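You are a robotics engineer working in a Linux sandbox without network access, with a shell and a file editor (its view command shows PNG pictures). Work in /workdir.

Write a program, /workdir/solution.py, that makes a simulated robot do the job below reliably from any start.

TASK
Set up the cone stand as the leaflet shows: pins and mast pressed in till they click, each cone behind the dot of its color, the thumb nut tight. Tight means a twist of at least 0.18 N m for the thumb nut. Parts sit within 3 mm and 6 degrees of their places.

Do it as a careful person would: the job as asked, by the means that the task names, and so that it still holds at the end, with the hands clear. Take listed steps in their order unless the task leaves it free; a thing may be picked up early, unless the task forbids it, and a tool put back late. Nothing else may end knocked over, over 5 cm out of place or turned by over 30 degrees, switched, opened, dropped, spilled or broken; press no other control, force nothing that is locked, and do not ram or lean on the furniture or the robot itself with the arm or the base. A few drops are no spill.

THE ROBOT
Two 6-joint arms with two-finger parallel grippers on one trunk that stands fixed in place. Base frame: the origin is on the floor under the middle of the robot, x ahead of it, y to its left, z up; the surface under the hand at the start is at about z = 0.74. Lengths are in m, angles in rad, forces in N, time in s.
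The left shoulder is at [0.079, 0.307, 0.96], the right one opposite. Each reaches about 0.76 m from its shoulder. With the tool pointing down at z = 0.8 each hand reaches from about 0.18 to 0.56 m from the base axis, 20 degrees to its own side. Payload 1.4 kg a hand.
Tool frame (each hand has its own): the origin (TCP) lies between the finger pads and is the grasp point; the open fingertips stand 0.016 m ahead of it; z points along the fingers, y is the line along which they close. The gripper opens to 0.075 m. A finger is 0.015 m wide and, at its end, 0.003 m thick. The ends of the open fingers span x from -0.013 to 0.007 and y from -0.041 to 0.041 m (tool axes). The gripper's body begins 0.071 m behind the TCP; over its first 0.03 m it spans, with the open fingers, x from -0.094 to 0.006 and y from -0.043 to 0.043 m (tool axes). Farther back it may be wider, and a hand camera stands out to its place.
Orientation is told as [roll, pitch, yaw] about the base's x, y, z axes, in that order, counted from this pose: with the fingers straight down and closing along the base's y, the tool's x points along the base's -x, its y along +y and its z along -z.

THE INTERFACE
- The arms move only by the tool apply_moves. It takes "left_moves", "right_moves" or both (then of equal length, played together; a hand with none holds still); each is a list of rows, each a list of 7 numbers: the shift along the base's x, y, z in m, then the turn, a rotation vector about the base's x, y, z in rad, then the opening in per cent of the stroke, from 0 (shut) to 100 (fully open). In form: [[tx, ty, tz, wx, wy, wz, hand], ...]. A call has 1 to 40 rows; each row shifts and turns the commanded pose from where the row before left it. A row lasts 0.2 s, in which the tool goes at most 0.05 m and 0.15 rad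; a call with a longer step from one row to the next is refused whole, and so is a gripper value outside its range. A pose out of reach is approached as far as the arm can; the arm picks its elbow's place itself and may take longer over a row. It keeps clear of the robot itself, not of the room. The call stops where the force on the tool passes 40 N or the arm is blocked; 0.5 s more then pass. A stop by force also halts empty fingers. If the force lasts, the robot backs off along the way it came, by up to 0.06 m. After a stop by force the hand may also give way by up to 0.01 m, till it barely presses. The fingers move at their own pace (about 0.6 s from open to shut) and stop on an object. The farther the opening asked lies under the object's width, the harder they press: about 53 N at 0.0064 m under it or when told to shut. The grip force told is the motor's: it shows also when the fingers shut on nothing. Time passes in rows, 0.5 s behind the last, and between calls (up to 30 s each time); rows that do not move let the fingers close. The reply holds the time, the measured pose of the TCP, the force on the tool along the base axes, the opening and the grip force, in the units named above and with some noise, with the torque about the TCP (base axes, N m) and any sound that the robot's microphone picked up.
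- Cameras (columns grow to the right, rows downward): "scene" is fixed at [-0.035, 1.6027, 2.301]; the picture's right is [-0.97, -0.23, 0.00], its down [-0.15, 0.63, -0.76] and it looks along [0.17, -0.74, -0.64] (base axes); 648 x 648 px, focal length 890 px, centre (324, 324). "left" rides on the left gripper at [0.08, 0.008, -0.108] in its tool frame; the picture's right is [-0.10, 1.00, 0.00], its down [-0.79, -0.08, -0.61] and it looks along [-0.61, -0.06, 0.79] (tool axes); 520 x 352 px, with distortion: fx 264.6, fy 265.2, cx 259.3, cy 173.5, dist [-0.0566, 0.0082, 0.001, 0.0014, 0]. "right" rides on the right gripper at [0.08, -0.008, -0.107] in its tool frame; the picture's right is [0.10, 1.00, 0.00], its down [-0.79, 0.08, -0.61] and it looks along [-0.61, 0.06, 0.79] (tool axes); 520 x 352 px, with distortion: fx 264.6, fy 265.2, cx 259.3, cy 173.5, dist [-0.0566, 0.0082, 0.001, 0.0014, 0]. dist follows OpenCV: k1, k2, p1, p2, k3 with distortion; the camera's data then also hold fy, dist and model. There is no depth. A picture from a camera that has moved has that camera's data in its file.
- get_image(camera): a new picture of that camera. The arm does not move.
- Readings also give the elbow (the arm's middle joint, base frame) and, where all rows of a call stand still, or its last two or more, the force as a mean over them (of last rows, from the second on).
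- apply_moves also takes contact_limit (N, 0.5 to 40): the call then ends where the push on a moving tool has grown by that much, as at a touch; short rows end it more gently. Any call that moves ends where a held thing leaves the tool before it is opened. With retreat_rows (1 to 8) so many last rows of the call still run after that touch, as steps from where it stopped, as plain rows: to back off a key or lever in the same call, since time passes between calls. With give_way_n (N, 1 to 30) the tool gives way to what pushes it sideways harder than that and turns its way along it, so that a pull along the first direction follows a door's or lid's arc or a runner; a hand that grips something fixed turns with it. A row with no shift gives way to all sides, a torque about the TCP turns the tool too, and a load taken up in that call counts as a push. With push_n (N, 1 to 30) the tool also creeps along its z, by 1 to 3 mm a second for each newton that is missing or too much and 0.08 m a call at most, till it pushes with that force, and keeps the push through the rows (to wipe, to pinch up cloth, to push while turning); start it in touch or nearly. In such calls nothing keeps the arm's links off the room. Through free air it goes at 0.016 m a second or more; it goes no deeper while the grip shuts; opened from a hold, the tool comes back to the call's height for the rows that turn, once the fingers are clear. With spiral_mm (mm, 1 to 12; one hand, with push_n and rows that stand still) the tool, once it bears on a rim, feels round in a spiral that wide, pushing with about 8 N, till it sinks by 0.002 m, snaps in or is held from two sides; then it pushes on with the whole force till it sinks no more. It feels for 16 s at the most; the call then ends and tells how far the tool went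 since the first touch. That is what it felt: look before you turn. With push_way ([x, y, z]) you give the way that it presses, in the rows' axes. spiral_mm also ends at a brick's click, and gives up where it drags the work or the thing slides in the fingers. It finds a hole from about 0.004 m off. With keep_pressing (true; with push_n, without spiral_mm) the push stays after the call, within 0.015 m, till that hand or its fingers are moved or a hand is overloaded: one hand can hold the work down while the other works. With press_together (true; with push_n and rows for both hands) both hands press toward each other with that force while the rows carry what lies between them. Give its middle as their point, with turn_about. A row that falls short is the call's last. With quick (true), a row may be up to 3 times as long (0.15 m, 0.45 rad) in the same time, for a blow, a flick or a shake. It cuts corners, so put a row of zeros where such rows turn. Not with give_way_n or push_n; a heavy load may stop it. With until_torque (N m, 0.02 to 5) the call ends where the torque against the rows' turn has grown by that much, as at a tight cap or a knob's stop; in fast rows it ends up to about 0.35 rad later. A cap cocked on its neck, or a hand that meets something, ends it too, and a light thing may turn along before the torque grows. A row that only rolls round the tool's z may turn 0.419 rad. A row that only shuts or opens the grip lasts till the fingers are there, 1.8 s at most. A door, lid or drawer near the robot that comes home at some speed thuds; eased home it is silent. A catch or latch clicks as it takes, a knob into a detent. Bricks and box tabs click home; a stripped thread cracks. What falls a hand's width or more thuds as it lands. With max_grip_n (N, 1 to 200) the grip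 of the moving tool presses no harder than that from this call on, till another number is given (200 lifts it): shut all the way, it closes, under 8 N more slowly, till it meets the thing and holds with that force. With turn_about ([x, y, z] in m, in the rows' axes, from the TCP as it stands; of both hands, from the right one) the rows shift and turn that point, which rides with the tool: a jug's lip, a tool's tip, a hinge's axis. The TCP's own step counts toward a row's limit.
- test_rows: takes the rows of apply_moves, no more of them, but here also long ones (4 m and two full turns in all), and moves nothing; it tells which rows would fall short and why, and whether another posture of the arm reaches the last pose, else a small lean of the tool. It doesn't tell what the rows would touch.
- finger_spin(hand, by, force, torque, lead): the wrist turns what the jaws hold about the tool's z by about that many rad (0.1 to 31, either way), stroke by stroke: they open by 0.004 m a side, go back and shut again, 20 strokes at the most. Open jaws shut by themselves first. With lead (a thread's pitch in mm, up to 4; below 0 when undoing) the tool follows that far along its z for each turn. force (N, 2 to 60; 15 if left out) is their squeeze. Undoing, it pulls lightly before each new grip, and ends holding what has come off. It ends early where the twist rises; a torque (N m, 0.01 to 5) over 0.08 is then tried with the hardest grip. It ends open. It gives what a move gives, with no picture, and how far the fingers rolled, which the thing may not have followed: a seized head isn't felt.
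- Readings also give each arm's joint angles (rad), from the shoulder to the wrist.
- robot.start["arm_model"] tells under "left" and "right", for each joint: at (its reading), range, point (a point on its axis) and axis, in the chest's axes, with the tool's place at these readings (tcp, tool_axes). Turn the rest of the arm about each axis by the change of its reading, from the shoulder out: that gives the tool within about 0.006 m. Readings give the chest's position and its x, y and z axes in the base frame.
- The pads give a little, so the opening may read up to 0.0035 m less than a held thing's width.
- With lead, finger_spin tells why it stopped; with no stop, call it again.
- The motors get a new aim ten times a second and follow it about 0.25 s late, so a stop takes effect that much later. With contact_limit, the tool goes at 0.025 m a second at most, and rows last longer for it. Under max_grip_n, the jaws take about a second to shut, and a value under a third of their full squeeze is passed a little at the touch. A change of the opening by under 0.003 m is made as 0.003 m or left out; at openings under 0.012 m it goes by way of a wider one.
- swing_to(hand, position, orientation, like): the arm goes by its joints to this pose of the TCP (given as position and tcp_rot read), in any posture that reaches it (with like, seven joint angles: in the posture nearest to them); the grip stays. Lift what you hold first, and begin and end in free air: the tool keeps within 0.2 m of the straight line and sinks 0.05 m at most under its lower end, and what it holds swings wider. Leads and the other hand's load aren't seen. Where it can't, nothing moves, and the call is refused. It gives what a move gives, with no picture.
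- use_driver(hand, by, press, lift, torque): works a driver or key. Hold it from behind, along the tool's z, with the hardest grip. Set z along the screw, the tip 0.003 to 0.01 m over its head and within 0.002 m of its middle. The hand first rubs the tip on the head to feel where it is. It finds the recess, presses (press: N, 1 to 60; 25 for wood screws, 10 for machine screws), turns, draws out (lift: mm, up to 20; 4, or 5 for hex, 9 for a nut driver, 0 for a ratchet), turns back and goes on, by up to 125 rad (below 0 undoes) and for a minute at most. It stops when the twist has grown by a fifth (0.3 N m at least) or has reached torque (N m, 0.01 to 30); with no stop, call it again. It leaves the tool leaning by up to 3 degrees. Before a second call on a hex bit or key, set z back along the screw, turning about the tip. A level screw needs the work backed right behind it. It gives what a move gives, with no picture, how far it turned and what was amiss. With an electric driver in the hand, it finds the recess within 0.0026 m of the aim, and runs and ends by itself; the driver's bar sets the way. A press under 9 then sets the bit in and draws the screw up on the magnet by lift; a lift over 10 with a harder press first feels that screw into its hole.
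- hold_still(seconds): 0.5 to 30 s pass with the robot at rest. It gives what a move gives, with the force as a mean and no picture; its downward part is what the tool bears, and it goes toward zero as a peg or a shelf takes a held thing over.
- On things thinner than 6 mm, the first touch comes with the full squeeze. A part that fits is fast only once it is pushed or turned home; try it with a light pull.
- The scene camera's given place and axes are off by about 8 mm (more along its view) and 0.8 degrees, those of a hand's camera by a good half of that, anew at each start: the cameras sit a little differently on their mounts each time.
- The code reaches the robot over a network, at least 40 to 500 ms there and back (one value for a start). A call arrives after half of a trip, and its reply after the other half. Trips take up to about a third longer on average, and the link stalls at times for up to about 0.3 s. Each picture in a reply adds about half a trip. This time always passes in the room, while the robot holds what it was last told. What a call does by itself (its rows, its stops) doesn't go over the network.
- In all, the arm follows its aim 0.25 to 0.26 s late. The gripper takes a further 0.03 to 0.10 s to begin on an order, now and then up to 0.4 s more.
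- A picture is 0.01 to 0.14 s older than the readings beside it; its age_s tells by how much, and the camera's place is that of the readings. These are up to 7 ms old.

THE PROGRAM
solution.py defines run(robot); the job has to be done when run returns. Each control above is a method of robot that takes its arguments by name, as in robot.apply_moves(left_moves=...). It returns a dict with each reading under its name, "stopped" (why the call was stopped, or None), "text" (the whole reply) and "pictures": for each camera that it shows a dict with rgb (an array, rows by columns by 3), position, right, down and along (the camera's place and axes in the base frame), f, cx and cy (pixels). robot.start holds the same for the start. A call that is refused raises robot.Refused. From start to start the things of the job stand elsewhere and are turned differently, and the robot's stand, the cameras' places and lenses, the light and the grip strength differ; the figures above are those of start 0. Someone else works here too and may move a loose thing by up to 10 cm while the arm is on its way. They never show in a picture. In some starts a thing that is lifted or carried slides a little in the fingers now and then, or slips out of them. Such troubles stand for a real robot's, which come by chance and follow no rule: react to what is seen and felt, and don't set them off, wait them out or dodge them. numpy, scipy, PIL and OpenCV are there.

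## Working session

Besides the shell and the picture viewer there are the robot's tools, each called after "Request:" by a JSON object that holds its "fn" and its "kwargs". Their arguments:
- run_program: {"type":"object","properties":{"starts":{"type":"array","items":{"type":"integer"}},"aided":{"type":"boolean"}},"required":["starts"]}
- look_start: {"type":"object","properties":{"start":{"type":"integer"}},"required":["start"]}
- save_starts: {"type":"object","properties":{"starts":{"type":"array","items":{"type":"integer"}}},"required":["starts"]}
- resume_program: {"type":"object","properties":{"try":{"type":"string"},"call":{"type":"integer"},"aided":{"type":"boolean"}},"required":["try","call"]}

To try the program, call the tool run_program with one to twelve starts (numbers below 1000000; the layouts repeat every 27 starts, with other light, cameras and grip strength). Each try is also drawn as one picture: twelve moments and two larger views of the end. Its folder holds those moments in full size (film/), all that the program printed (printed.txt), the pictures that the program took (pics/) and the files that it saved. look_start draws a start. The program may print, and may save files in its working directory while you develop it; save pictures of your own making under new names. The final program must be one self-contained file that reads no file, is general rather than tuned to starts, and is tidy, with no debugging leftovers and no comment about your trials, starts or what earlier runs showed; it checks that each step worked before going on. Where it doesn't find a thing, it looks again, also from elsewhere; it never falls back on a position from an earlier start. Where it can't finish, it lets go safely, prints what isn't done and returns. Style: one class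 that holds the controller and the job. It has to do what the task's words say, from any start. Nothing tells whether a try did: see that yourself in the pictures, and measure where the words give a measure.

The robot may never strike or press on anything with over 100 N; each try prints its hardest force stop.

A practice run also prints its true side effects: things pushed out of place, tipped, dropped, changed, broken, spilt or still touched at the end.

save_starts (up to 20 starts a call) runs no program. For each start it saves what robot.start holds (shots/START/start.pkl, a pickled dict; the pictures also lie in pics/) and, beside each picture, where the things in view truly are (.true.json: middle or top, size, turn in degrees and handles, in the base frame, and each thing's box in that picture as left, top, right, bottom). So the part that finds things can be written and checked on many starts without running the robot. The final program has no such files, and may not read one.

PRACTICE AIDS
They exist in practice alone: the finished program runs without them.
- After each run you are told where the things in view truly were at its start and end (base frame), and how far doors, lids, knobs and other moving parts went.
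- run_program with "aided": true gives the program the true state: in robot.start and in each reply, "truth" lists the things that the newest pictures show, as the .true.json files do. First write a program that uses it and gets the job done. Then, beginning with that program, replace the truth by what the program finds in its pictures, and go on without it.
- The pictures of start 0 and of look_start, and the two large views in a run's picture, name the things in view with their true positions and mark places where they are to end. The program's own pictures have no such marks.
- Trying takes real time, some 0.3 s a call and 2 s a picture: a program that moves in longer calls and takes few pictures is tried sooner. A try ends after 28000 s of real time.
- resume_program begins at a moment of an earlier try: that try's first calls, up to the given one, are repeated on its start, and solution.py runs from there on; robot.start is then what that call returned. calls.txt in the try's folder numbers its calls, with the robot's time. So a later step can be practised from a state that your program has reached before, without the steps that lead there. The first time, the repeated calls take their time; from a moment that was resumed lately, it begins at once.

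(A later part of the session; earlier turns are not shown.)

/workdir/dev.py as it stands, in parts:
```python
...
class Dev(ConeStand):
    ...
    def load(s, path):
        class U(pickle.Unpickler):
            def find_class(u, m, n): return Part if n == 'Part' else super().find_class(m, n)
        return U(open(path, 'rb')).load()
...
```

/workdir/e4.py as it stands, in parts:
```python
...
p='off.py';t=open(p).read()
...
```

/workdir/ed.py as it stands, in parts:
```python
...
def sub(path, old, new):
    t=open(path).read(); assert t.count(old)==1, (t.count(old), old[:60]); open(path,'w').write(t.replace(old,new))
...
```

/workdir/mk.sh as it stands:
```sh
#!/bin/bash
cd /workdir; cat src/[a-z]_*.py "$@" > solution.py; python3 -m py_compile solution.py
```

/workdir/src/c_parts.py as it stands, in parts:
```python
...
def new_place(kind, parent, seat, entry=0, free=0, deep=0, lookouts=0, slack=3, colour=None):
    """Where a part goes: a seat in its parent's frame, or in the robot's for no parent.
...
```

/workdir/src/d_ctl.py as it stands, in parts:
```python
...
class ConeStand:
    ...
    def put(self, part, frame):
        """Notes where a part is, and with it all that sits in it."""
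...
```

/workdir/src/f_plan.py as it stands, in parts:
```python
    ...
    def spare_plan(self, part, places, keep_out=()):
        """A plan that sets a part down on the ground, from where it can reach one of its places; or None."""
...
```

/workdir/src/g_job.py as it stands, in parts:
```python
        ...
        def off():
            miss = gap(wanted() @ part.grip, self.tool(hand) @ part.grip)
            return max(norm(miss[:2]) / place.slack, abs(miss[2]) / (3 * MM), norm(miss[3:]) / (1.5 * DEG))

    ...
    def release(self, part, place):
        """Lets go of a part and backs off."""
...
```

```bash
cd /workdir && cat src/g_job.py
```

```text
    # ---- taking a part

    def grasp(self, plan):
        """Closes the fingers on a part, which they follow by sight on their way in; returns its grip."""
        part, hand, spec = plan.part, plan.hand, GRIPS[plan.part.kind]
        self.park(self.other(hand))
        self.open_to(hand, spec.wide)
        self.travel(hand, self.grasp_pose(part, plan.way) @ shift(z=-0.09))
        for back in (0.04, 0.0):
            self.sight(plan, 0.012)
            self.slide(hand, self.grasp_pose(part, plan.way) @ shift(z=-back))
        self.sight(plan, 0.005)
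        for _ in range(2):
            goal = self.grasp_pose(part, plan.way)
            if norm(place_of(goal) - place_of(self.tool(hand))) > 2 * MM:
                self.follow(hand, [self.joints_for(hand, goal)] * 2)
        grip = inverse(self.tool(hand)) @ part.frame
        self.shut(hand, spec.force)
        if not 0.7 * spec.width < hand.opening < spec.width + 0.007:
            raise RuntimeError(f'the fingers did not close on the {part.kind}')
        return between_pads(part, grip)

    def hold(self, plan):
        part, hand = plan.part, plan.hand
        part.grip = part.hold = self.grasp(plan)
        part.hand, hand.load, part.doubt = hand, part, None

    def take(self, plan):
        part, hand = plan.part, plan.hand
        if plan.ease == 0:
            raise RuntimeError(f'there is no way to take the {part.kind}')
        self.hold(plan)
        part.moves += 1
        start, self.clicked = self.tool(hand), False
        if part.parent is self.rack:
            self.draw_out(part, start)
        part.parent = None
        self.slide(hand, shift(z=GRIPS[part.kind].lift) @ start, 0.007)
        self.measure(part)

    def draw_out(self, part, start):
        """Draws a part out of the rack in short steps, so that the rack stays down if it sticks."""
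        hand, stalls, point = part.hand, 0, place_of(part.grip)
        while stalls < 5:
            before = self.tool(hand)[2, 3] - start[2, 3]
            if before > (SUNK[part.kind, 'rack'] - 5) * MM:
                return
            self.bear(hand, shift(z=before + 0.009) @ start, point, [0.3 * stalls * UP] * (5 if stalls else 2), 0.8 * stalls)
            stalls += self.tool(hand)[2, 3] - start[2, 3] < before + 0.003
            self.note('    draw', stalls, (place_of(self.tool(hand)) - place_of(start)) * 1000, turn_of(self.tool(hand) @ inverse(start)) / DEG)
        self.bear(hand, start, point, [0 * UP] * 3)
        self.release(part, new_place(part.kind, self.rack, part.seat))
        raise RuntimeError(f'the {part.kind} sticks in the rack')

    def sight(self, plan, reach):
        """Makes sure by a picture that the part is where it was, and that the grasp has room."""
        part, shot = plan.part, self.look(plan.hand)
        loose = part.parent in (None, self.rack)
        base = None if loose else self.see_base(shot)
        self.check_surroundings(shot)
        there = base is not None or self.relocate(part, shot, reach)
        if base is not None:
            part.frame = base @ inverse(self.base.frame) @ part.frame
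        if not there and (reach > 0.01 or loose and there is not None):
            if loose:
                self.forget(part)
            raise RuntimeError(f'the {part.kind} is not where it was')
        if self.taking(plan.hand, part, plan.way, *self.surroundings(part), least=0.01) == 0:
            raise RuntimeError(f'there is no room to take the {part.kind} that way')

    # ---- setting a part down

    def deliver(self, part, place):
        """Carries a held part to its place, fits it there and lets go."""
        hand, eases = part.hand, self.settings(part.hand, part, part.grip, place)
        low, high = self.widest_stroke(eases) if part is self.nut else (0, 0)
        angle = ((low + high) / 2 if high > low else max(eases, key=eases.get)) * DEG
        hovers = [self.seated(part, place, angle, place.entry + rise) for rise in (0.035, 0.022, HOVER)]
        self.park(self.other(hand))
        self.travel(hand, next((tool for tool in hovers if joint_room(self.joints(hand, tool)) > 0.04), hovers[-1]))
        self.insert(part, place, angle)
        self.finish(part, place, firm=False)

    def refit(self, part):
        """Takes a firm hold of a part that is in its place but not yet home, and brings it home."""
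        place = part.place
        if part.refits >= 4:
            raise RuntimeError(f'the {part.kind} does not go home')
        self.hold(self.firm_plan(part))
        part.refits += 1
        if not place.free:
            self.insert(part, place, min(np.multiply(GRIPS[part.kind].turns, DEG),
                                         key=lambda angle: abs(wrap(angle - self.angle(part, place)))))
        self.finish(part, place, firm=True)

    @staticmethod
    def seated(part, place, angle, height=0.0, peck=(0, 0, 0)):
        """The tool's pose with a held part turned by an angle, at a height above its seat."""
        return shift(*peck[:2], height) @ place_frame(place) @ spin(angle + peck[2]) @ inverse(part.grip)

    def height(self, part, place):
        """How far a held part is above its seat."""
        return (self.tool(part.hand) @ part.grip)[2, 3] - place_frame(place)[2, 3]

    def angle(self, part, place):
        """How far a held part is turned against its seat."""
        return heading(inverse(place_frame(place)) @ self.tool(part.hand) @ part.grip)

    def astray(self, part, place):
        """Whether a held part is too far to the side to be in its place."""
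        return norm((self.tool(part.hand) @ part.grip)[:2, 3] - place_frame(place)[:2, 3]) > 2 * MM + 2 * place.slack

    def insert(self, part, place, angle):
        """Lines a held part up with its place and lowers it, again and again till it is in."""
        part.place = part.parent = None
        lookouts = self.lookouts(part, place, self.seated(part, place, angle))
        self.measure(part, place, lookouts)
        for attempt, peck in enumerate(PECKS):
            if attempt % 3 == 0 or self.height(part, place) > place.entry - 4 * MM or self.astray(part, place):
                self.line_up(part, place, lambda: self.seated(part, place, angle, place.entry + 3 * MM, peck), lookouts)
            self.work_down(part, place, self.seated(part, place, angle, 0.0, peck))
            if place.parent is None:
                return
            self.measure(part, place, lookouts)
            if self.clicked or self.height(part, place) < place.deep and not self.astray(part, place):
                part.place = place
                return
        raise RuntimeError(f'the {part.kind} does not go in')

    def line_up(self, part, place, wanted, lookouts):
        """Brings a held part exactly to where it is wanted, just above where it will touch."""
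        hand = part.hand

        def off():
            miss = gap(wanted() @ part.grip, self.tool(hand) @ part.grip)
            return max(norm(miss[:2]) / place.slack, abs(miss[2]) / (3 * MM), norm(miss[3:]) / (1.5 * DEG))

        for attempt in range(4):
            if norm(gap(wanted(), self.tool(hand))[:2]) > 0.03 and self.height(part, place) > place.entry:
                self.travel(hand, shift(z=HOVER) @ wanted())
            for again in range(4):
                self.stroke(hand, wanted())
                self.note('    stroke', gap(wanted() @ part.grip, self.tool(hand) @ part.grip) * ((1000,) * 3 + (57,) * 3), 'sag', hand.sag * 1000, 'lag', hand.lag * 1000)
                if off() < 1 + again / 4:
                    break
            self.measure(part, place, lookouts, 2)
            if off() < 1.8 + attempt / 3:
                return

    def work_down(self, part, place, goal):
        """Lowers a part as far as it goes, shaking or scrubbing it where it sticks."""
        stalls = 0
        for _ in range(20):
            before = self.height(part, place)
            inside = before < place.entry - 0.005
            aim = max(before - (0.025 if inside and place.slack > 0.8 * MM else 0.008), place.free - 3 * MM)
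            if inside and stalls % 2:
                self.scrub(part, shift(z=aim) @ goal, 0.7 * (stalls - 1))
            else:
                self.press(part, shift(z=aim) @ goal, [1.5 * stalls] * (6 if stalls else 3), 0.8 * stalls)
            now = self.height(part, place)
            stalls = 0 if now < (before + aim) / 2 - MM else stalls + 1
            if now < place.free + 0.5 * MM or stalls > (1 if now > place.entry - 3 * MM else 3) or (
                    stalls and self.astray(part, place)):
                return

    def press(self, part, goal, forces, wiggle=0.0, quick=False):
        """Pushes a held part down, with one force a row."""
        self.bear(part.hand, goal, place_of(part.grip), [-UP * force for force in forces], wiggle, quick)

    def scrub(self, part, goal, force):
        """Presses a held part lightly down while the hand twists it to and fro and bears round its sides."""
        hand, frame, path, pushes = part.hand, goal @ part.grip, [], []
        for k in range(1, 17):
            side = 1.3 * math.sin(math.pi * k / 16) * np.array([math.cos(1.2 * k), math.sin(1.2 * k), 0])
            path.append(self.joints_for(hand, frame @ spin(4.5 * DEG * math.sin(math.pi * k / 4)) @ inverse(part.grip)))
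            pushes.append(lead_for(hand.side, path[-1], place_of(frame), side - UP * force))
        self.follow(hand, path, pushes)

    def finish(self, part, place, firm):
        """Fastens a part that is in, lets go and checks it.  Only a firm hold is strained to its limit."""
        hand = part.hand
        if place.free:
            part.done = (self.screw_down if part is self.nut else self.press_home)(part, place, firm)
        else:
            part.done = place.parent is not None
        self.release(part, place)
        self.confirm(part, hand)

    def press_home(self, part, place, firm):
        """Presses harder and harder, and tells whether the part has clicked home."""
        goal = self.seated(part, place, self.angle(part, place))
        most = (0.26 if firm else 0.19) / self.softness(part.hand, goal, place_of(place_frame(place)))
        for peak in (15, 21, 27, 32, 37, 42):
            if peak < most and not self.clicked:
                self.press(part, goal, peak * PULSE, quick=peak > 25)
        if firm and not self.clicked:
            self.measure(part, place, self.lookouts(part, place, goal))
            return part.refits > 2 and self.height(part, place) < 1.5 * MM
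        return self.clicked

    def screw_down(self, nut, place, firm):
        """Turns the nut clockwise, stroke by stroke, till it stands fast in two strokes in a row."""
        hand, spec, force, fast = nut.hand, GRIPS['nut'], GRIPS['nut'].force, False
        low, high = np.multiply(self.widest_stroke(self.settings(hand, nut, nut.grip, place)), DEG)
        if high - low < (10 if firm else 85) * DEG:
            return False
        middle, marks = (low + high) / 2, np.linspace(high, low, int((high - low) / (46 * DEG)) + 2)
        at = middle + wrap(self.angle(nut, place) - middle)
        height = nut.seat[2, 3] - place.seat[2, 3] if firm else place.free
        nut.grip = pose(UP * spec.ahead, nut.grip[:3, :3]) @ shift(z=-spec.height)

        def swing(end, push=None):
            """Turns the hand about the stud, clear of the bar; returns the twist that it reads at the end."""
            nonlocal at
            tools = [self.seated(nut, place, angle, max(height, 3.5 * MM))
                     for angle in np.linspace(at, end, int(abs(end - at) / 0.135) + 2)]
            path, stud = [self.joints_for(hand, tool) for tool in tools[1:] + tools[-1:]], place_of(place_frame(place))
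            self.follow(hand, path, None if push is None else [lead_for(hand.side, q, stud, -UP * push) for q in path])
            lag = turn_of(self.tool(hand) @ inverse(tools[-1]))[2]
            self.note(f'    swing {at/DEG:.0f}->{end/DEG:.0f} h {height*1000:.1f} Tz {hand.torque[2]:.2f} lag {lag:.3f} open {hand.opening*1000:.1f}', (place_of(self.tool(hand)) - place_of(tools[-1])) * 1000)
            at = end
            return (hand.torque[2] + lag * JOINT_STIFFNESS[5]) / 2

        def go_back():
            self.open_to(hand, spec.width + 0.013)
            for _ in range(3):
                swing(high)
                if norm(gap(self.seated(nut, place, high, max(height, 3.5 * MM)), self.tool(hand))[:3]) < 2.5 * MM:
                    break

        self.park(self.other(hand))
        go_back()
        idle = {mark: swing(mark, 0.0) for mark in marks[1:]}
        for _ in range(int(11 * 2 * math.pi / (high - low))):
            go_back()
            self.shut(hand, force)
            for mark in marks[1:] if height < 1.3 * MM or fast else marks[-1:]:
                height = max(0.0, height - PITCH * (at - mark) / (2 * math.pi))
                twist = swing(mark, 3.0 if height > place.free - PITCH else 0.0) - idle[mark]
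                if twist > TIGHT:
                    break
                if twist > TIGHT / 2:
                    force = min(60, 1.25 * force)
                    self.shut(hand, force)
            if fast and twist > TIGHT:
                return True
            fast = twist > TIGHT
        return False

    def release(self, part, place):
        """Lets go of a part and backs off."""
        hand = part.hand
        rest = np.clip(self.height(part, place), 0, place.free) * (not part.done)
        self.open_to(hand, max(hand.opening, GRIPS[part.kind].width) + 0.014)
        part.hand = hand.load = None
        part.parent, part.seat = place.parent, place.seat @ shift(z=rest)
        self.put(part, place_frame(place) @ shift(z=rest))
        self.slide(hand, self.tool(hand) @ shift(z=-0.05))

    def confirm(self, part, hand):
        """Checks by sight that a part has stayed where it was put."""
        shots = [self.look(hand)]
        if part.place is None:
            if not self.relocate(part, shots[0], 0.008):
                self.forget(part)
            return
        shots.append(self.look(self.other(hand)))
        for shot in shots:
            self.see_base(shot)
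        for shot in shots:
            self.mark_gripper(shot)
        fit = self.fit_against_stand(part, part.frame, spread(MM, MM, 3 * MM, 0.02, 0.02, 0.04), shots, outline_of(part))
        self.note('confirm', part.kind, np.round(fit.shares, 2).tolist(), fit.step * ((1000,) * 3 + (57,) * 3))
        if max(fit.shares) < 0.35 and not self.relocate(part, shots[0], 0.008):
            self.forget(part)
            raise RuntimeError(f'the {part.kind} has not stayed in its place')
        if part.done and part.kind not in RACK_SEATS and fit.step[2] > 3 * MM and part.refits < 2:
            part.done, part.seat = False, part.seat @ shift(z=fit.step[2])
            self.put(part, part.parent.frame @ part.seat)

    # ---- bringing the base within reach

    def base_goal(self):
        """Where the base can be pulled to, between the trays and on the table; None if it may stay."""
        start = self.base.frame
        rim = frame_lines(0 * UP, *BASE_HALF, (16, 8))[:, :3]
        trays = cv2.dilate(np.uint8(self.tray), np.ones((7, 7), np.uint8))
        near = 0.395 - 0.7 * max(0.0, -0.06 - start[1, 3])    # the left arm has to reach its socket
        for pull in np.arange(start[0, 3] - near, 0.039, -0.005):
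            for side in (0.0, 0.007, -0.007, 0.014, -0.014, 0.021, -0.021):
                goal = shift(-pull, side) @ start
                swept = np.vstack([carry(shift(-pull * share, side * share) @ start, rim) for share in (0.4, 0.7, 1)])
                front = carry(goal, line((-0.048, -0.13, 0), (-0.048, 0.13, 0), 20)[:, :3])
                if not on_map(trays, swept).any() and on_map(self.bare, front).mean() > 0.8:
                    return goal
        return None

    def bring_base_near(self):
        """Pulls the base toward the robot if the arms could not reach over its mast."""
        while self.pulls < 4 and (goal := self.base_goal()) is not None:
            swept = [block(frame, *BASE_HALF, 0.0, TABLE, TABLE + 0.1)
                     for frame in (goal, shift(*(place_of(goal) + place_of(self.base.frame)) / 2) @ spin(heading(goal)))]
            loose = [part for part in self.parts if part.kind in ('holder', 'cone', 'bar', 'nut') and not part.place
                     and clearance(balls_at(part.frame, BALLS[part.kind]), swept) < 0.008]
            if loose:
                plan = self.spare_plan(loose[0], [], swept)
                if plan is None:
                    self.pulls += 4
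                    return
                self.take(plan)
                self.deliver(plan.part, plan.place)
                self.find_lost()
            else:
                self.pull_base(goal)

    def pull_base(self, goal):
        handles = [self.socket] * (not self.mast.place) + [part for part in self.parts if part.done and part.kind in ('pin', 'mast')]
        move, plans = goal @ inverse(self.base.frame), []
        for handle in handles:
            for (name, _), (ease, way) in self.takings(handle).items():
                hand = self.hands[name == 'right']
                if ease > 0 and joint_room(self.joints(hand, move @ self.grasp_pose(handle, way))) > 0.05:
                    plans.append(Record(part=handle, hand=hand, way=way, ease=ease - 3 * abs(handle.seat[1, 3])))
        if not plans:
            self.pulls += 4
            return
        plan = max(plans, key=lambda plan: plan.ease)
        hand, before = plan.hand, self.base.frame
        self.grasp(plan)
        self.pulls += 1
        if norm(gap(before, self.base.frame)[:2]) < 0.01:
            start = self.tool(hand)
            self.drag(hand, move @ start)
            self.state[-3:-1] += (place_of(self.tool(hand)) - place_of(start))[:2]
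            self.put(self.base, on_table(*self.state[-3:]))
        self.open_to(hand, GRIPS[plan.part.kind].wide)
        self.slide(hand, self.tool(hand) @ shift(z=-0.06))
        self.seek_base(hand)

    def drag(self, hand, goal):
        """Takes the tool to a pose level with it, by tugs as hard as what it holds needs."""
        force, way = 10.0, unit((place_of(goal) - place_of(self.tool(hand))) * (1, 1, 0))
        for _ in range(16):
            rest = (place_of(goal) - place_of(self.tool(hand))) @ way
            if rest < 0.008 or force > 30:
                return
            step = min(rest, 0.024)
            self.bear(hand, pose((step - rest) * way) @ goal, 0 * UP, np.outer(PULSE, force * way))
            moved = rest - (place_of(goal) - place_of(self.tool(hand))) @ way
            self.note(f'    drag {force:.0f} rest {rest*1000:.1f} moved {moved*1000:.1f}', gap(goal, self.tool(hand)) * ((1000,) * 3 + (57,) * 3), hand.force)
            force += max(0.0, 4 * (0.8 - moved / step))

    # ---- the job

    def all_places(self):
        places = [new_place('mast', self.base, pose(SOCKET - UP * 0.024), 24, 5, 15, 2, 0.6),
                  new_place('bar', self.mast, shift(z=0.162), 28, 0, 2.8, 2, 0.6),
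                  new_place('nut', self.bar, shift(z=0.016), 12, 6.5, 9.2, 1, 0.6)]
        for hole, colour in zip(HOLES, self.colours):
            places += [new_place('pin', self.base, pose(hole - UP * 0.012), 12, 4, 8, 1, 0.6),
                       new_place('holder', self.base, pose(hole), 70, 0, 3, 1, 1.0),
                       new_place('cone', self.base, pose(hole + UP * 0.0035), 66, 0, 3, 1, 1.5, colour)]
        return places

    def free_places(self, kind):
        return [place for place in self.places
                if place.kind == kind and all(part.place is not place for part in self.parts)]

    def unfitted(self):
        """The parts that are not yet home, in the leaflet's order."""
        return [part for kind in ORDER for part in self.parts if part.kind == kind and not part.done]

    def fit_next(self):
        """Fits one more part, or moves one to where it can be taken better."""
        self.find_lost()
        kind = self.unfitted()[0].kind
        parts, places = [part for part in self.unfitted() if part.kind == kind], self.free_places(kind)
        held = next((hand.load for hand in self.hands if hand.load), None)
        if held is None:
            self.bring_base_near()
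            for part in parts:
                if part.place:
                    self.refit(part)
                    return
            plan = self.next_plan(parts, places)
            if plan.ease < 0.35 and plan.part.moves < 2:
                spare = self.spare_plan(plan.part, [place for place in places if place.colour == plan.part.colour])
                plan = spare if spare and spare.ease > 1.4 * plan.ease else plan
            self.take(plan)
            held, places = plan.part, [plan.place]
        options = [(max(self.settings(held.hand, held, held.grip, place).values()), place) for place in places
                   if held.kind == kind and (place.parent is None or place.colour == held.colour)]
        ease, place = max(options, key=lambda option: option[0], default=(0, None))
        self.deliver(held, place if ease > 0 else self.spare_place(held))

    def check_hold(self, hand):
        """Raises if the hand's load has left the fingers."""
        part = hand.load
        if part is not None and hand.order == 0 and hand.opening < 0.6 * GRIPS[part.kind].width:
            if part.place or part.parent:
                self.release(part, part.place or new_place(part.kind, part.parent, part.seat))
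            else:
                part.frame, part.hand, hand.load = self.tool(hand) @ part.grip, None, None
                self.forget(part)
            raise RuntimeError(f'the {part.kind} has left the fingers')

    def recover(self):
        """Frees both hands from whatever they touch, and looks for the base."""
        for hand in sorted(self.hands, key=lambda hand: hand.load is not None):
            self.stay(hand, 2)
            self.check_hold(hand)
            if hand.load and hand.load.place:
                self.release(hand.load, hand.load.place)
            tool, room_at = self.tool(hand), self.gauge(hand)
            if hand.load is not None:
                ways = [shift(z=rise) @ tool for rise in (0.08, 0.05, 0.03)]
            else:
                self.open_to(hand, max(hand.opening + 0.012, 0.02))
                ways = [tool @ shift(z=-back) for back in (0.06, 0.03)]
            ways = [way for way in ways if joint_room(q := self.joints(hand, way)) > 0.02 and room_at(q) > room_at(hand.q)]
            if ways and room_at(hand.q) < 0.02:
                self.slide(hand, ways[0], 0.007)
            if hand.load is None:
                self.park(hand)
        self.seek_base(min(self.hands, key=lambda hand: hand.load is not None))

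    def persist(self, step):
        """Does a step; if it fails, recovers and does it again."""
        for attempt in range(ATTEMPTS):
            try:
                if attempt:
                    self.recover()
                return step()
            except Exception as trouble:
                print(f'Trouble: {trouble}.')
        raise RuntimeError('a step keeps failing')

    def let_go(self):
        """Sets down what is held and takes both hands clear."""
        for hand in self.hands:
            if hand.load is not None:
                self.deliver(hand.load, self.spare_place(hand.load))
        for hand in self.hands:
            self.park(hand)

    def run(self):
        try:
            self.survey()
            for _ in range(40):
                if self.unfitted():
                    self.persist(self.fit_next)
        except RuntimeError as trouble:
            print(f'Giving up: {trouble}.')
        try:
            self.persist(self.let_go)
        except RuntimeError:
            print('The hands could not be cleared.')
        missing = [part.kind for part in self.unfitted()]
        print('Not fitted: ' + ', '.join(missing) if missing else 'The cone stand is set up.')


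def run(robot):
    ConeStand(robot).run()
```

```bash
cd /workdir && cat dev.py x5.py ed.py lg.sh; cat t4.py; cat t6.py; cat off.py; cat sm.py
```

```text
import pickle, time, traceback, os, sys
np.set_printoptions(precision=1, suppress=True, linewidth=250)
RESUME = {}; STOP = None; LIMIT = 1900; MAX_TROUBLES = 5
class Logged:
    def __init__(s, robot): s.r = robot; s.start = robot.start; s.Refused = robot.Refused; s.n = 0; s.first = 0; s.truth = robot.start.get('truth'); s.t = 0; s.calls = []; s.out = open('log.txt', 'w', buffering=1)
    def say(s, *a): print(f'[{s.n} t{s.t:.0f}]', *a, file=s.out)
    def __getattr__(s, name):
        def call(**k):
            s.n += 1
            if s.t > LIMIT: raise Stop
            r = getattr(s.r, name)(**k)
            if r.get('truth'): s.truth = r['truth']
            s.t = r.get('time_s', s.t)
            extra = [l for l in r['text'].split('\n') if l and not l.startswith(('time_s', 'left_', 'right_', 'chest', 'stops so far')) and 'joints allow' not in l]
            if extra and name != 'get_image': s.say('   >>', ' | '.join(extra)[:300])
            s.calls.append((s.n, name, {a: b for a, b in r.items() if a.startswith(('left_', 'right_', 'time'))}))
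            return r
        return call
def show(f): return 'None' if f is None else f'{place_of(f)*1000} yaw {heading(f)/DEG:.1f} tilt {tilt_of(f)/DEG:.1f}'
KINDS = {'spool pin': 'pin', 'square mast': 'mast', 'cone holder': 'holder', 'thread guide bar': 'bar', 'thumb nut': 'nut'}
class Stop(BaseException): pass
class Dev(ConeStand):
    def __init__(s, robot):
        s.shots = []; s.jpegs = []; s.tag = ''; s.resumed = False; s.troubles = []; s.count = 0; s.bt = None
        if len(robot.start.get('pictures', ())) == 3: super().__init__(Logged(robot))
        else:
            s.robot = Logged(robot); t = round(robot.start['time_s'], 1)
            path = min(RESUME, key=lambda p: abs(s.load(p)['time'] - t)); s.__dict__.update(s.load(path)); s.robot.n = s.robot.first = s.calls; s.resumed = True
    def load(s, path):
        class U(pickle.Unpickler):
            def find_class(u, m, n): return Part if n == 'Part' else super().find_class(m, n)
        return U(open(path, 'rb')).load()
    def note(s, *a): s.robot.say(*a)
    def state_copy(s): return [dict(kind=p.kind, colour=p.colour, frame=p.frame, seat=p.seat, parent=p.parent and s.parts.index(p.parent), hand=p.hand and p.hand.name, grip=p.grip, hold=p.hold, doubt=p.doubt, done=p.done, place=next((k for k, q in enumerate(s.places) if q is p.place), None)) for p in s.parts]
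    def look(s, hand):
        shot = super().look(hand); o = s.other(hand)
        s.shots.append(dict(n=s.robot.n, file=s.robot.n + 1 - s.robot.first, tag=sys._getframe(1).f_code.co_name + ' ' + s.tag, hand=hand.name, q=hand.q, opening=hand.opening, state=s.state.copy(), mount=hand.mount, mounts=[h.mount for h in s.hands], camera=shot.camera,
            tool=s.tool(hand), other=s.tool(o), oq=o.q, oo=o.opening, f=shot.focal, c=shot.centre, lens=shot.lens, truth=s.robot.truth, parts=s.state_copy(), cream=hand.cream))
        s.jpegs.append(cv2.imencode('.jpg', shot.rgb[..., ::-1], [cv2.IMWRITE_JPEG_QUALITY, 96, cv2.IMWRITE_JPEG_SAMPLING_FACTOR, cv2.IMWRITE_JPEG_SAMPLING_FACTOR_444])[1])
        b = [t for t in s.robot.truth or () if 'stand base' in t['name']]
        if b: s.bt = shift(*b[0]['centre'][:2], TABLE) @ spin((b[0]['yaw'] + 90) * DEG)
        return shot
    def error(s, part):
        if not s.robot.truth or s.bt is None or part.frame is None: return ''
        mid = carry(s.bt @ inverse(s.base.frame) @ part.frame, UP * SHAPES[part.kind][-1][-1] * MM / 2)
        c = [t for t in s.robot.truth if ('cone' if t['name'].endswith('thread cone') else KINDS.get(t['name'])) == part.kind]
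        if not c: return ''
        t = min(c, key=lambda t: norm(mid - t['centre']))
        return f"ERR {(mid - t['centre']) * 1000} tilt {tilt_of(part.frame)/DEG:.1f}/{t['tilt']}"
    def survey(s):
        if s.resumed: return
        s.tag = 'survey'; super().survey(); s.note('base', show(s.base.frame), s.colours)
        for p in s.parts: s.note(' ', p.kind, p.colour or '', show(p.frame))
    def persist(s, step, *a):
        s.count += 1; s.checkpoint(f'{s.count:02d}_' + (s.unfitted()[0].kind if s.unfitted() else 'end'))
        if STOP and STOP(s, a): raise Stop
        def logged(*a):
            try: return step(*a)
            except Exception as e:
                s.note('TROUBLE', repr(e), [f'{f.name}:{f.lineno}' for f in traceback.extract_tb(e.__traceback__)][1:]); s.troubles.append(e)
                if len(s.troubles) >= MAX_TROUBLES: raise Stop
                raise
        return super().persist(logged, *a)
    def recover(s):
        s.note('recover'); s.tag = 'recover'
        try: super().recover()
        except Exception as e:
            s.note('TROUBLE', repr(e), [f'{f.name}:{f.lineno}' for f in traceback.extract_tb(e.__traceback__)][1:]); raise
    def grasp(s, plan):
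        s.tag = plan.part.kind; w = plan.way
        s.note('GRASP', plan.part.kind, plan.part.colour or '', plan.hand.name, f'az {w.azimuth/DEG:.0f} lean {w.lean/DEG:.0f} follow {w.follow} roll {w.roll/DEG:.0f} ease {plan.ease:.2f}', show(plan.part.frame))
        g = super().grasp(plan); s.note(f'  shut {plan.hand.opening*1000:.1f}'); return g
    def fit_resting(s, part, shots, reach):
        fit = super().fit_resting(part, shots, reach)
        if s.tag != 'survey' and sys._getframe(1).f_code.co_name != 'confirm':
            s.note('  fit', sys._getframe(2).f_code.co_name, part.kind, fit and f'{fit.share:.2f} d {(place_of(fit.frame) - place_of(part.frame)) * 1000} z {fit.frame[2,3]*1000:.1f} tilt {tilt_of(fit.frame)/DEG:.1f}')
        return fit
    def deliver(s, part, place):
        s.note('DELIVER', part.kind, place.parent and place.parent.kind, show(place_frame(place))); s.place = place; super().deliver(part, place)
    def scrub(s, part, goal, force):
        super().scrub(part, goal, force); f = s.tool(part.hand) @ part.grip
        s.note(f'  press scrub {force:.1f} at', (place_of(f) - place_of(place_frame(s.place))) * 1000, 'rot', gap(goal @ part.grip, f)[3:] / DEG)
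    def measure(s, part, place=None, lookouts=(), most=1):
        super().measure(part, place, lookouts, most)
        if place: s.note('    at', gap(place_frame(s.place), part.frame)[:3] * 1000, s.error(part))
    def press(s, part, goal, forces, wiggle=0.0, quick=False):
        hand = part.hand
        try: super().press(part, goal, forces, wiggle, quick)
        finally:
            f = s.tool(hand) @ part.grip; g = gap(goal @ part.grip, f)
            s.note(f'  press {max(forces):.0f} w{wiggle:.1f} aim {((goal @ part.grip)[2,3] - place_frame(s.place)[2,3])*1000:.1f} at', (place_of(f) - place_of(place_frame(s.place))) * 1000, 'rot', g[3:] / DEG, 'F', hand.force)
    def lookouts(s, part, place, seated):
        o = super().lookouts(part, place, seated); w = s.other(part.hand)
        s.note('  lookouts', [(place_of(t @ w.mount) - carry(place_frame(place), UP * place.entry)) * 1000 for t in o]); return o
    def confirm(s, part, hand):
        super().confirm(part, hand); s.note('  placed', part.done, s.error(part))
    def refit(s, part):
        s.note('REFIT', part.kind); s.place = part.place; super().refit(part)
    def softness(s, *a):
        v = super().softness(*a)
        if sys._getframe(1).f_code.co_name == 'press_home': s.note(f'  softness {v*1000:.1f}')
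        return v
    def pull_base(s, goal):
        s.note('PULL', show(s.base.frame), '->', show(goal)); super().pull_base(goal); s.note('  base', show(s.base.frame))
    def checkpoint(s, name):
        s.calls = s.robot.n; s.time = s.robot.t
        d = {k: v for k, v in s.__dict__.items() if k not in ('robot', 'shots', 'resumed', 'jpegs')}; samples = [h.sample for h in s.hands]
        for h in s.hands: h.sample = Record(camera=h.sample.camera, hidden=h.sample.hidden, focal=h.sample.focal, centre=h.sample.centre, lens=h.sample.lens)
        open(f'cp_{name}.pkl', 'wb').write(dumps(d)); s.note('checkpoint', name, 'call', s.robot.n, f'cpu {time.process_time():.0f}')
    def save(s):
        pickle.dump(dict(shots=s.shots, calls=s.robot.calls), open('log.pkl', 'wb'))
        for k in range(0, len(s.jpegs), 200): pickle.dump(s.jpegs[k:k + 200], open(f'jpegs{k // 200}.pkl', 'wb'))
import types
sys.modules['partmod'] = types.ModuleType('partmod'); sys.modules['partmod'].Part = Part; Part.__module__ = 'partmod'
dumps = pickle.dumps
def run(robot):
    s = Dev(robot)
    try: s.run()
    except Stop: pass
    except Exception as e: print('CRASH', repr(e)); s.note('CRASH', traceback.format_exc())
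    finally: s.save()
ORDER = ('mast', 'bar', 'nut'); LIMIT = 900; MAX_TROUBLES = 3
import re
def sub(path, old, new):
    t=open(path).read(); assert t.count(old)==1, (t.count(old), old[:60]); open(path,'w').write(t.replace(old,new))
def method(path, name, new):
    """replace a def (method or function) up to the next def/comment at the same indentation"""
    t=open(path).read(); m=re.search(r'^( *)(@staticmethod\n *)?def '+name+r'\(', t, re.M); ind=m.group(1)
    e=re.compile(r'\n\n+(?= {0,%d}\S)'%len(ind)).search(t, m.end()); end=e.start() if e else len(t.rstrip('\n'))
    if not new: end=e.end()
    open(path,'w').write(t[:m.start()]+new.strip('\n')+t[end:])
A,B,C,D,E_,F,G=['src/'+n+'.py' for n in 'a_geo b_vis c_parts d_ctl e_see f_plan g_job'.split()]
lg () 
{ 
    awk -v a=$2 -v b=$3 '{n=substr($1,2)+0} n>=a&&n<=b' runs/$1/log.txt | grep -v -e stroke | cut -c1-${4:-190}
}
from off import *
def seq(s):
    out=[]
    def do(kind):
        o=[]
        while s.free_places(kind):
            parts=[p for p in s.parts if p.kind==kind and not p.done]
            if not parts: break
            places=s.free_places(kind)[:len(parts)] if kind!='cone' else s.free_places(kind)
            plan=s.next_plan(parts,places);p=plan.part
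            tag=lambda plan:f'{plan.hand.name[0]}{plan.way.lean/DEG:.0f}'+('r'*(plan.way.roll!=0))+f':{plan.ease*10:.0f}'
            if plan.ease<.2 and hasattr(s,'spare') and p not in moved:
                moved.append(p)
                try: sp=s.spare_plan(p,[q for q in places if q.colour==p.colour]);s.put(p,sp.place.seat);o.append('>'+tag(sp));continue
                except RuntimeError: pass
            o.append(tag(plan) if plan.ease>0 else 'XX')
            p.parent,p.seat,p.done,p.place=plan.place.parent,plan.place.seat,True,plan.place;s.put(p,place_frame(plan.place))
        out.append(kind[0].upper()+' '+' '.join(o))
    moved=[]
    if hasattr(s,'spare'):
        def take(plan): out.append(f'clear {plan.part.kind} {plan.hand.name[0]}{plan.way.lean/DEG:.0f}:{plan.ease*10:.0f}')
        def deliver(part,place): s.put(part,place.seat);out.append(str((place_of(place.seat)*1000).round()))
        def grasp(plan): out.append(f'pull {plan.part.kind} {plan.hand.name[0]}{plan.way.lean/DEG:.0f}:{plan.ease*10:.0f}');raise StopIteration
        def pull(goal):
            try: ConeStand.pull_base(s,goal)
            except StopIteration: pass
            s.put(s.base,goal);out.append(f'{goal[0,3]:.3f}')
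        s.take,s.deliver,s.grasp,s.pull_base=take,deliver,grasp,pull;s.find_lost=lambda:None
        try: s.bring_base_near()
        except RuntimeError as e: out.append(str(e))
    for k in ORDER: do(k)
    return ' '.join(out)
if __name__=='__main__':
  for k in eval(sys.argv[1]):
    if os.path.exists(f"v/sv_start{k}.pkl") and len(sys.argv)>2: s=load_sv(k);s.spare=True
    else: s=true_stand(k)
    t=time.time();x=s.base.frame[0,3]
    print(k,f'{x:.3f},{s.base.frame[1,3]:.2f}',seq(s),f'{time.time()-t:.0f}s',flush=True)
from off import *
import t4
for k in eval(sys.argv[1]):
    s=load_sv(k) if os.path.exists(f'v/sv_start{k}.pkl') else true_stand(k)
    if s.base.frame[0,3]>.44: s.put(s.base,shift(.41-s.base.frame[0,3])@s.base.frame)
    s.open_to=lambda *a:None
    for h in s.hands:
        h.opening=.075
        h.sample=make_shot(s.robot.start['pictures'][h.name],s.tool(h)@h.mount);h.sample.hand=h;h.sample.q=h.q;h.sample.opening=.075;o=s.other(h);h.sample.other=(o,o.q,.075);s.mark_gripper(h.sample)
    out=[]
    for kind in ORDER:
        while s.free_places(kind):
            parts=[p for p in s.parts if p.kind==kind and not p.done]
            if not parts: break
            places=s.free_places(kind)[:len(parts)] if kind!='cone' else s.free_places(kind)
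            plan=s.next_plan(parts,places);p=plan.part
            if plan.ease>0:
                h=plan.hand;p.grip=inverse(s.grasp_pose(p,plan.way))@p.frame;p.hand=h;h.load=p;q0=h.q;h.opening=GRIPS[kind].width
                e=s.settings(h,p,p.grip,plan.place);a=max(e,key=e.get)*DEG;seated=place_frame(plan.place)@spin(a)@inverse(p.grip)
                try:
                    h.q=s.joints_for(h,shift(z=plan.place.entry+.012)@seated);t=time.time()
                    o=s.lookouts(p,plan.place,seated);w=s.other(h);tg=carry(place_frame(plan.place),UP*plan.place.entry)
                    def d(v): return f'{norm(v)*100:.0f}/{math.degrees(math.atan2(v[1],-v[0])):.0f}/{math.degrees(math.asin(v[2]/norm(v))):.0f}'
                    out.append(f'{kind[0]}{h.name[0]} own {d(carry(seated,place_of(h.mount))-tg)} '+' '.join(d(place_of(t@w.mount)-tg) for t in o)+f' {time.time()-t:.1f}s;')
                except RuntimeError: out.append('unreach')
                p.hand=h.load=None;h.q=q0;h.opening=.075
            p.parent,p.seat,p.done,p.place=plan.place.parent,plan.place.seat,True,plan.place;s.put(p,place_frame(plan.place))
    print(k,*out,flush=True)
import pickle,json,glob,sys,time,__main__
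import os;_src=''.join(open(f).read() for f in sorted(glob.glob('/workdir/src/[a-z]_*.py')));open(f'/workdir/v/all{os.getpid()}','w').write(_src);os.replace(f'/workdir/v/all{os.getpid()}','/workdir/v/all.py');exec(compile(_src,'/workdir/v/all.py','exec'))
from shots import load
from mont import mont
np.set_printoptions(precision=1, suppress=True, linewidth=170)
def show(f): return f'{place_of(f)*1000} yaw {heading(f)/DEG:.1f} tilt {tilt_of(f)/DEG:.1f}'
def wide(x): return x.copy() if len(x)==39 else np.r_[x[:15],0,0,0,x[15:30],0,0,0,x[30:]]
def widen(s):
    if len(s.state)==33:
        s.state=wide(s.state);k=np.r_[0:15,18:33,36:39];d=np.eye(39)*1e-12;d[np.ix_(k,k)]=s.doubt;s.doubt=d
        for i,h in enumerate(s.hands): h.span=slice(18*i,18*i+18)
def stand(run):
    class R: start=pickle.load(open(f'shots/{int(run.split("start")[1])%27}/start.pkl','rb'))
    return ConeStand(R)
def toshot(s,r,keep=False):
    h=s.hands[r['hand']=='right']
    if not keep: s.state=wide(r['state']); h.mount=r['mount']
    h.q=r['q'];h.opening=r['opening']
    sh=make_shot(dict(rgb=r['rgb'],f=r['f'][0],fy=r['f'][1],cx=r['c'][0],cy=r['c'][1],dist=r['lens']),np.eye(4));sh.hand=h;sh.q=r['q'];sh.opening=r['opening'];o=s.other(h);oq=r.get('oq');oq=s.joints(o,r['other']) if oq is None else oq;o.q=oq;o.opening=r.get('oo',.075);sh.other=(o,oq,o.opening);s.mark_gripper(sh);sh.rec=r
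    return sh
def draw(sh,items,sc=2,crop=None,hidden=None):
    m=cv2.resize(sh.rgb[...,::-1].copy(),None,fx=sc,fy=sc,interpolation=cv2.INTER_CUBIC)
    for frame,outline,col in items:
        _,px,_,_=trace(sh,frame,outline)
        for p,v in zip(px,in_view(sh,px,hidden)):
            if v: cv2.circle(m,tuple(np.int32((p+.5)*sc-.5+.5)),1,col,-1) if sc>2.5 else m.__setitem__((int((p[1]+.5)*sc),int((p[0]+.5)*sc)),col)
    if crop is not None:
        u,v,r=crop;M=np.float32([[1,0,-(u-r)*sc],[0,1,-(v-r)*sc]]).round();m=cv2.warpAffine(m,M,(int(2*r*sc),int(2*r*sc)))
    return m
KINDS = {'spool pin': 'pin', 'square mast': 'mast', 'cone holder': 'holder', 'thread guide bar': 'bar', 'thumb nut': 'nut'}
def tparts(truth):
    out=[]
    for t in truth or ():
        kind='cone' if t['name'].endswith('thread cone') else KINDS.get(t['name'])
        if kind:
            p=Part(kind,t['name'].split()[0] if kind=='cone' else None);p.frame=shift(*t['centre'])@spin((t['yaw']+90)*DEG)@shift(z=-t['size'][2]/2);p.tilt=t['tilt'];out.append(p)
    return out
def residuals(sh,frame,outline,hidden=None,reach=3):
    pts,px,n,sd=trace(sh,frame,outline);o,c=find_edges(sh,px,n,sd,reach);v=in_view(sh,px,hidden)&(c>.08)
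    d=carry(inverse(sh.camera),pts)[:,2]
    return carry(inverse(frame),pts)[v]*1000,(o*d/265*1000)[v],(n)[v]
import os
def survey_runs(): return [r for r in sorted(os.listdir('runs')) if r[:3] in('017','018','019') and os.path.getsize(f'runs/{r}/log.pkl')>3e6]
def load_survey(run,tags=('first','high','survey')):
    s=stand(run);L=load(run)['shots'];last=[r for r in L if r['tag']=='low'][0]
    s.state=wide(last['state']);s.colours=['yellow','green','red','blue'];s.put(s.base,on_table(*s.state[-3:]))
    for r in L: s.hands[r['hand']=='right'].mount=r['mount']
    shots=[toshot(s,r,True) for r in L if r['tag'] in tags]
    for h in s.hands: h.cream=np.median([np.median(sample(sh.smooth,px)[in_view(sh,px)],0) for sh in shots if sh.hand is h for px in[project(sh,carry(s.base.frame,PLAIN))] if in_view(sh,px).sum()>8],0)
    T={}
    for r in L:
        for t in r['truth']: T[t['name'],tuple(np.round(t['centre'][:2],2))]=t
    b=[t for t in T.values() if 'stand base' in t['name']][0]
    G=s.base.frame@inverse(shift(*b['centre'][:2],TABLE)@spin((b['yaw']+90)*DEG))
    P=tparts(T.values())
    for p in P: p.frame=G@p.frame
    return s,shots,P
def true_things(k):
    T={}
    for c in('scene','left','right'):
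        for th in json.load(open(f'shots/{k}/pics/000_{c}.true.json'))['things']: T[(th['name'],tuple(th['centre']))]=th
    return list(T.values())
def true_stand(k):
    s=stand(f'start{k}');T=true_things(k);P=tparts(T);s.colours=['yellow','green','red','blue'];s.ceiling=TRAY;s.places=s.all_places();s.rims=[floor(.7)]
    b=[t for t in T if 'stand base' in t['name']][0];s.put(s.base,shift(*b['centre'][:2],TABLE)@spin((b['yaw']+90)*DEG))
    pins=sorted([place_of(p.frame) for p in P if p.kind=='pin'],key=lambda p:p[1]);d=pins[-1]-pins[0]
    s.put(s.rack,shift(*np.mean(pins,0)[:2],TRAY)@spin(math.atan2(-d[0],d[1])))
    for p in s.lost():
        c=[q for q in P if q.kind==p.kind and q.colour==p.colour]
        if c: P.remove(c[0]);f=c[0].frame;s.put(p,f@spin(wrap(heading(f),math.pi)-heading(f)))
        else: s.parts.remove(p)
    for h in s.hands: h.q=s.joints(h,hand_pose((0.24,-0.45*h.side,1.03),-0.6*h.side,20*DEG));h.aim=h.read=s.tool(h)
    return s
def load_sv(k):
    s=stand(f'start{k}');s.__dict__.update(pickle.load(open(f'v/sv_start{k}.pkl','rb')));widen(s);s.ceiling=TRAY;s.places=s.all_places();s.rims=s.rims or [floor(.7)]
    for p in s.parts: p.place=None;p.refits=0
    for h in s.hands: h.q=s.joints(h,hand_pose((0.24,-0.45*h.side,1.03),-0.6*h.side,20*DEG));h.aim=h.read=s.tool(h)
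    return s
def topmap(s,sc=1):
    m=np.zeros(s.bare.shape+(3,),np.uint8);m[s.bare]=(90,140,170);m[s.tray]=(150,120,100)
    pts=np.c_[CELLS.reshape(-1,2)]
    for b in s.blocks():
        x,y,yaw,hx,hy,r,lo,hi=b;d=pts-(x,y)
        ins=np.hypot(np.maximum(abs(d@(math.cos(yaw),math.sin(yaw)))-hx,0),np.maximum(abs(d@(-math.sin(yaw),math.cos(yaw)))-hy,0))<=r
        ins=ins.reshape(m.shape[:2]);m[ins]=m[ins]*.4+np.array((255,255,255) if hi<.77 and hy>.14 else (0,0,200))*.6
    return cv2.resize(m[::-1,::-1],None,fx=sc,fy=sc,interpolation=cv2.INTER_NEAREST)
__main__.Part=Part
import types
sys.modules['partmod']=types.ModuleType('partmod');sys.modules['partmod'].Part=Part
def from_cp(path):
    s=stand(path.split('/')[1]);s.__dict__.update(pickle.load(open(path,'rb')));widen(s);return s
def at_shot(s,r):
    s.state=wide(r['state'])
    for h,m in zip(s.hands,r['mounts']): h.mount=m;h.load=None
    for p,d in zip(s.parts,r['parts']):
        p.frame,p.seat,p.grip,p.done=d['frame'],d['seat'],d['grip'],d['done'];p.hold=d.get('hold',p.grip);p.doubt=d.get("doubt");p.parent=None if d['parent'] is None else s.parts[d['parent']]
        p.hand=d['hand'] and s.hands[d['hand']=='right']
        if p.hand: p.hand.load=p
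    sh=toshot(s,r);sh.hand.cream=r['cream'];return sh
import sys,re,glob
# one line per delivery: strokes, measures, presses; troubles in full
for run in sorted(sum([glob.glob(f'runs/{a}') for a in sys.argv[1:]],[]),key=lambda r:(r[5:8],int(r.split('start')[1]))):
    print('==',run[5:]);cur=None;out=[]
    def flush():
        global cur
        if cur: out.append(f"{cur['k']}@{cur['n']}:m{cur['m']}p{cur['p']}"+(f"w{cur['w']}" if cur['w'] else '')+cur['e'])
        cur=None
    lastpress=False
    for l in open(run+'/log.txt'):
        m=re.match(r'\[(\d+) t(\d+)\] *(.*)',l)
        if not m: continue
        n,t,x=m.groups()
        if x.startswith('GRASP'): flush();w=x.split();cur=dict(k=w[1][:4]+('L' if 'left' in w else 'R')+w[w.index('lean')+1],n=n,m=0,p=0,w=0,e='')
        elif x.startswith('DELIVER') and not cur: cur=dict(k='+'+x.split()[1][:4],n=n,m=0,p=0,w=0,e='')
        if x.startswith('DELIVER') and 'None' in x: cur['e']+='>ground'
        if cur and x.startswith('measure'): cur['m']+=1;cur['p']+=lastpress
        if cur and x.startswith('swing'): cur['w']+=1
        if not x.startswith(('wide','fit','>>')): lastpress=x.startswith('press')
        if x.startswith(('TROUBLE','CRASH')) and 'Stop()' not in x: flush();out.append(f"\n   !{n} t{t} "+re.sub(r"RuntimeError|'|; the commanded pose is now the measured one|:\d+",'',x[8:])[:170]+'\n  ')
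        if x.startswith('>>') and 'heard' in x and 'snap' not in x: out.append(f'<{n} {x[3:40]}>')
    flush();print('  ',' '.join(out),'end t',t)
```

```bash
cd /workdir && cat > e6.py <<'EOF'
from ed import *
sub(G, """            if part.place or part.parent:
                self.release(part, part.place or new_place(part.kind, part.parent, part.seat))
""", """            if part.place or part.parent:
                self.release(part)
""")
sub(G, """            if hand.load and hand.load.place:
                self.release(hand.load, hand.load.place)
""", """            if hand.load and (hand.load.place or hand.load.parent):
                self.release(hand.load)
""")
sub(G, """        self.release(part, new_place(part.kind, self.rack, part.seat))
""", """        self.release(part)
""")
sub(G, '''    def release(self, part, place):
        """Lets go of a part and backs off."""
        hand = part.hand
''', '''    def release(self, part, place=None):
        """Lets go of a part at a place, or where it sits, and backs off."""
        hand, place = part.hand, place or part.place or new_place(part.kind, part.parent, part.seat)
''')
sub('off.py', "for p in s.parts: p.place=None;p.refits=0", "for p in s.parts: p.place=None;p.refits=0;p.moves=0")
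sub('t4.py', """                try: sp=s.spare_plan(p,[q for q in places if q.colour==p.colour]);s.put(p,sp.place.seat);o.append('>'+tag(sp));continue
                except RuntimeError: pass
""", """                sp=s.spare_plan(p,[q for q in places if q.colour==p.colour])
                if sp and sp.ease>1.4*plan.ease: s.put(p,sp.place.seat);o.append('>'+tag(sp));continue
""")
sub('t4.py', "plan.ease<.2 and", "plan.ease<.35 and")
EOF
python3 e6.py && ./mk.sh dev.py x5.py && time python3 t6.py "[0]" && ls v/*.pkl && time python3 t4.py "[0]" 1
```

```text
0 pl own 17/50/43 32/-58/25 0.8s; pl own 17/50/43 32/-107/25 0.7s; pl own 17/50/43 32/-114/25 0.7s; pr own 15/-19/36 32/116/25 0.9s; hl own 11/36/24 32/-27/25 0.6s; hl own 11/21/24 32/-44/25 0.5s; hr own 11/-50/17 32/112/25 0.4s; hr own 11/-20/26 32/46/25 0.3s; cr own 13/-51/40 32/80/25 0.6s; cr own 13/-80/40 32/26/25 1.1s; cr own 13/-81/40 32/32/25 0.9s; cr own 13/-81/40 32/46/25 0.3s; ml own 19/5/46 32/-99/25 38/-59/33 0.6s; br own 13/-94/22 30/94/16 30/34/16 0.3s; nl own 14/49/14 25/-89/14 0.4s;
v/cal8.pkl
v/cal_024_start0.pkl
v/cal_024_start1.pkl
v/cal_024_start10.pkl
v/cal_024_start12.pkl
v/cal_024_start13.pkl
v/cal_024_start14.pkl
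v/cal_024_start16.pkl
v/cal_024_start2.pkl
v/cal_024_start7.pkl
v/cal_024_start8.pkl
v/e1.pkl
v/e2.pkl
v/mosaics.pkl
v/sv_start0.pkl
v/sv_start1.pkl
v/sv_start10.pkl
v/sv_start13.pkl
v/sv_start2.pkl
v/sv_start21.pkl
v/sv_start23.pkl
v/sv_start26.pkl
v/sv_start3.pkl
v/sv_start5.pkl
v/sv_start6.pkl
v/sv_start9.pkl
0 0.454,-0.09 clear holder l12:10 [268.  -4. 740.] pull socket r10:10 0.377 P l32:9 l25:10 l25:10 l25:10 H l12:10 l12:10 r12:9 r20:9 C r15:10 r15:10 r15:10 r15:9 M l37:7 B r23:8 N l32:8 28s
real	0m38.766s
user	0m38.023s
sys	0m0.179s

real	0m28.767s
user	0m28.298s
sys	0m0.061s
```

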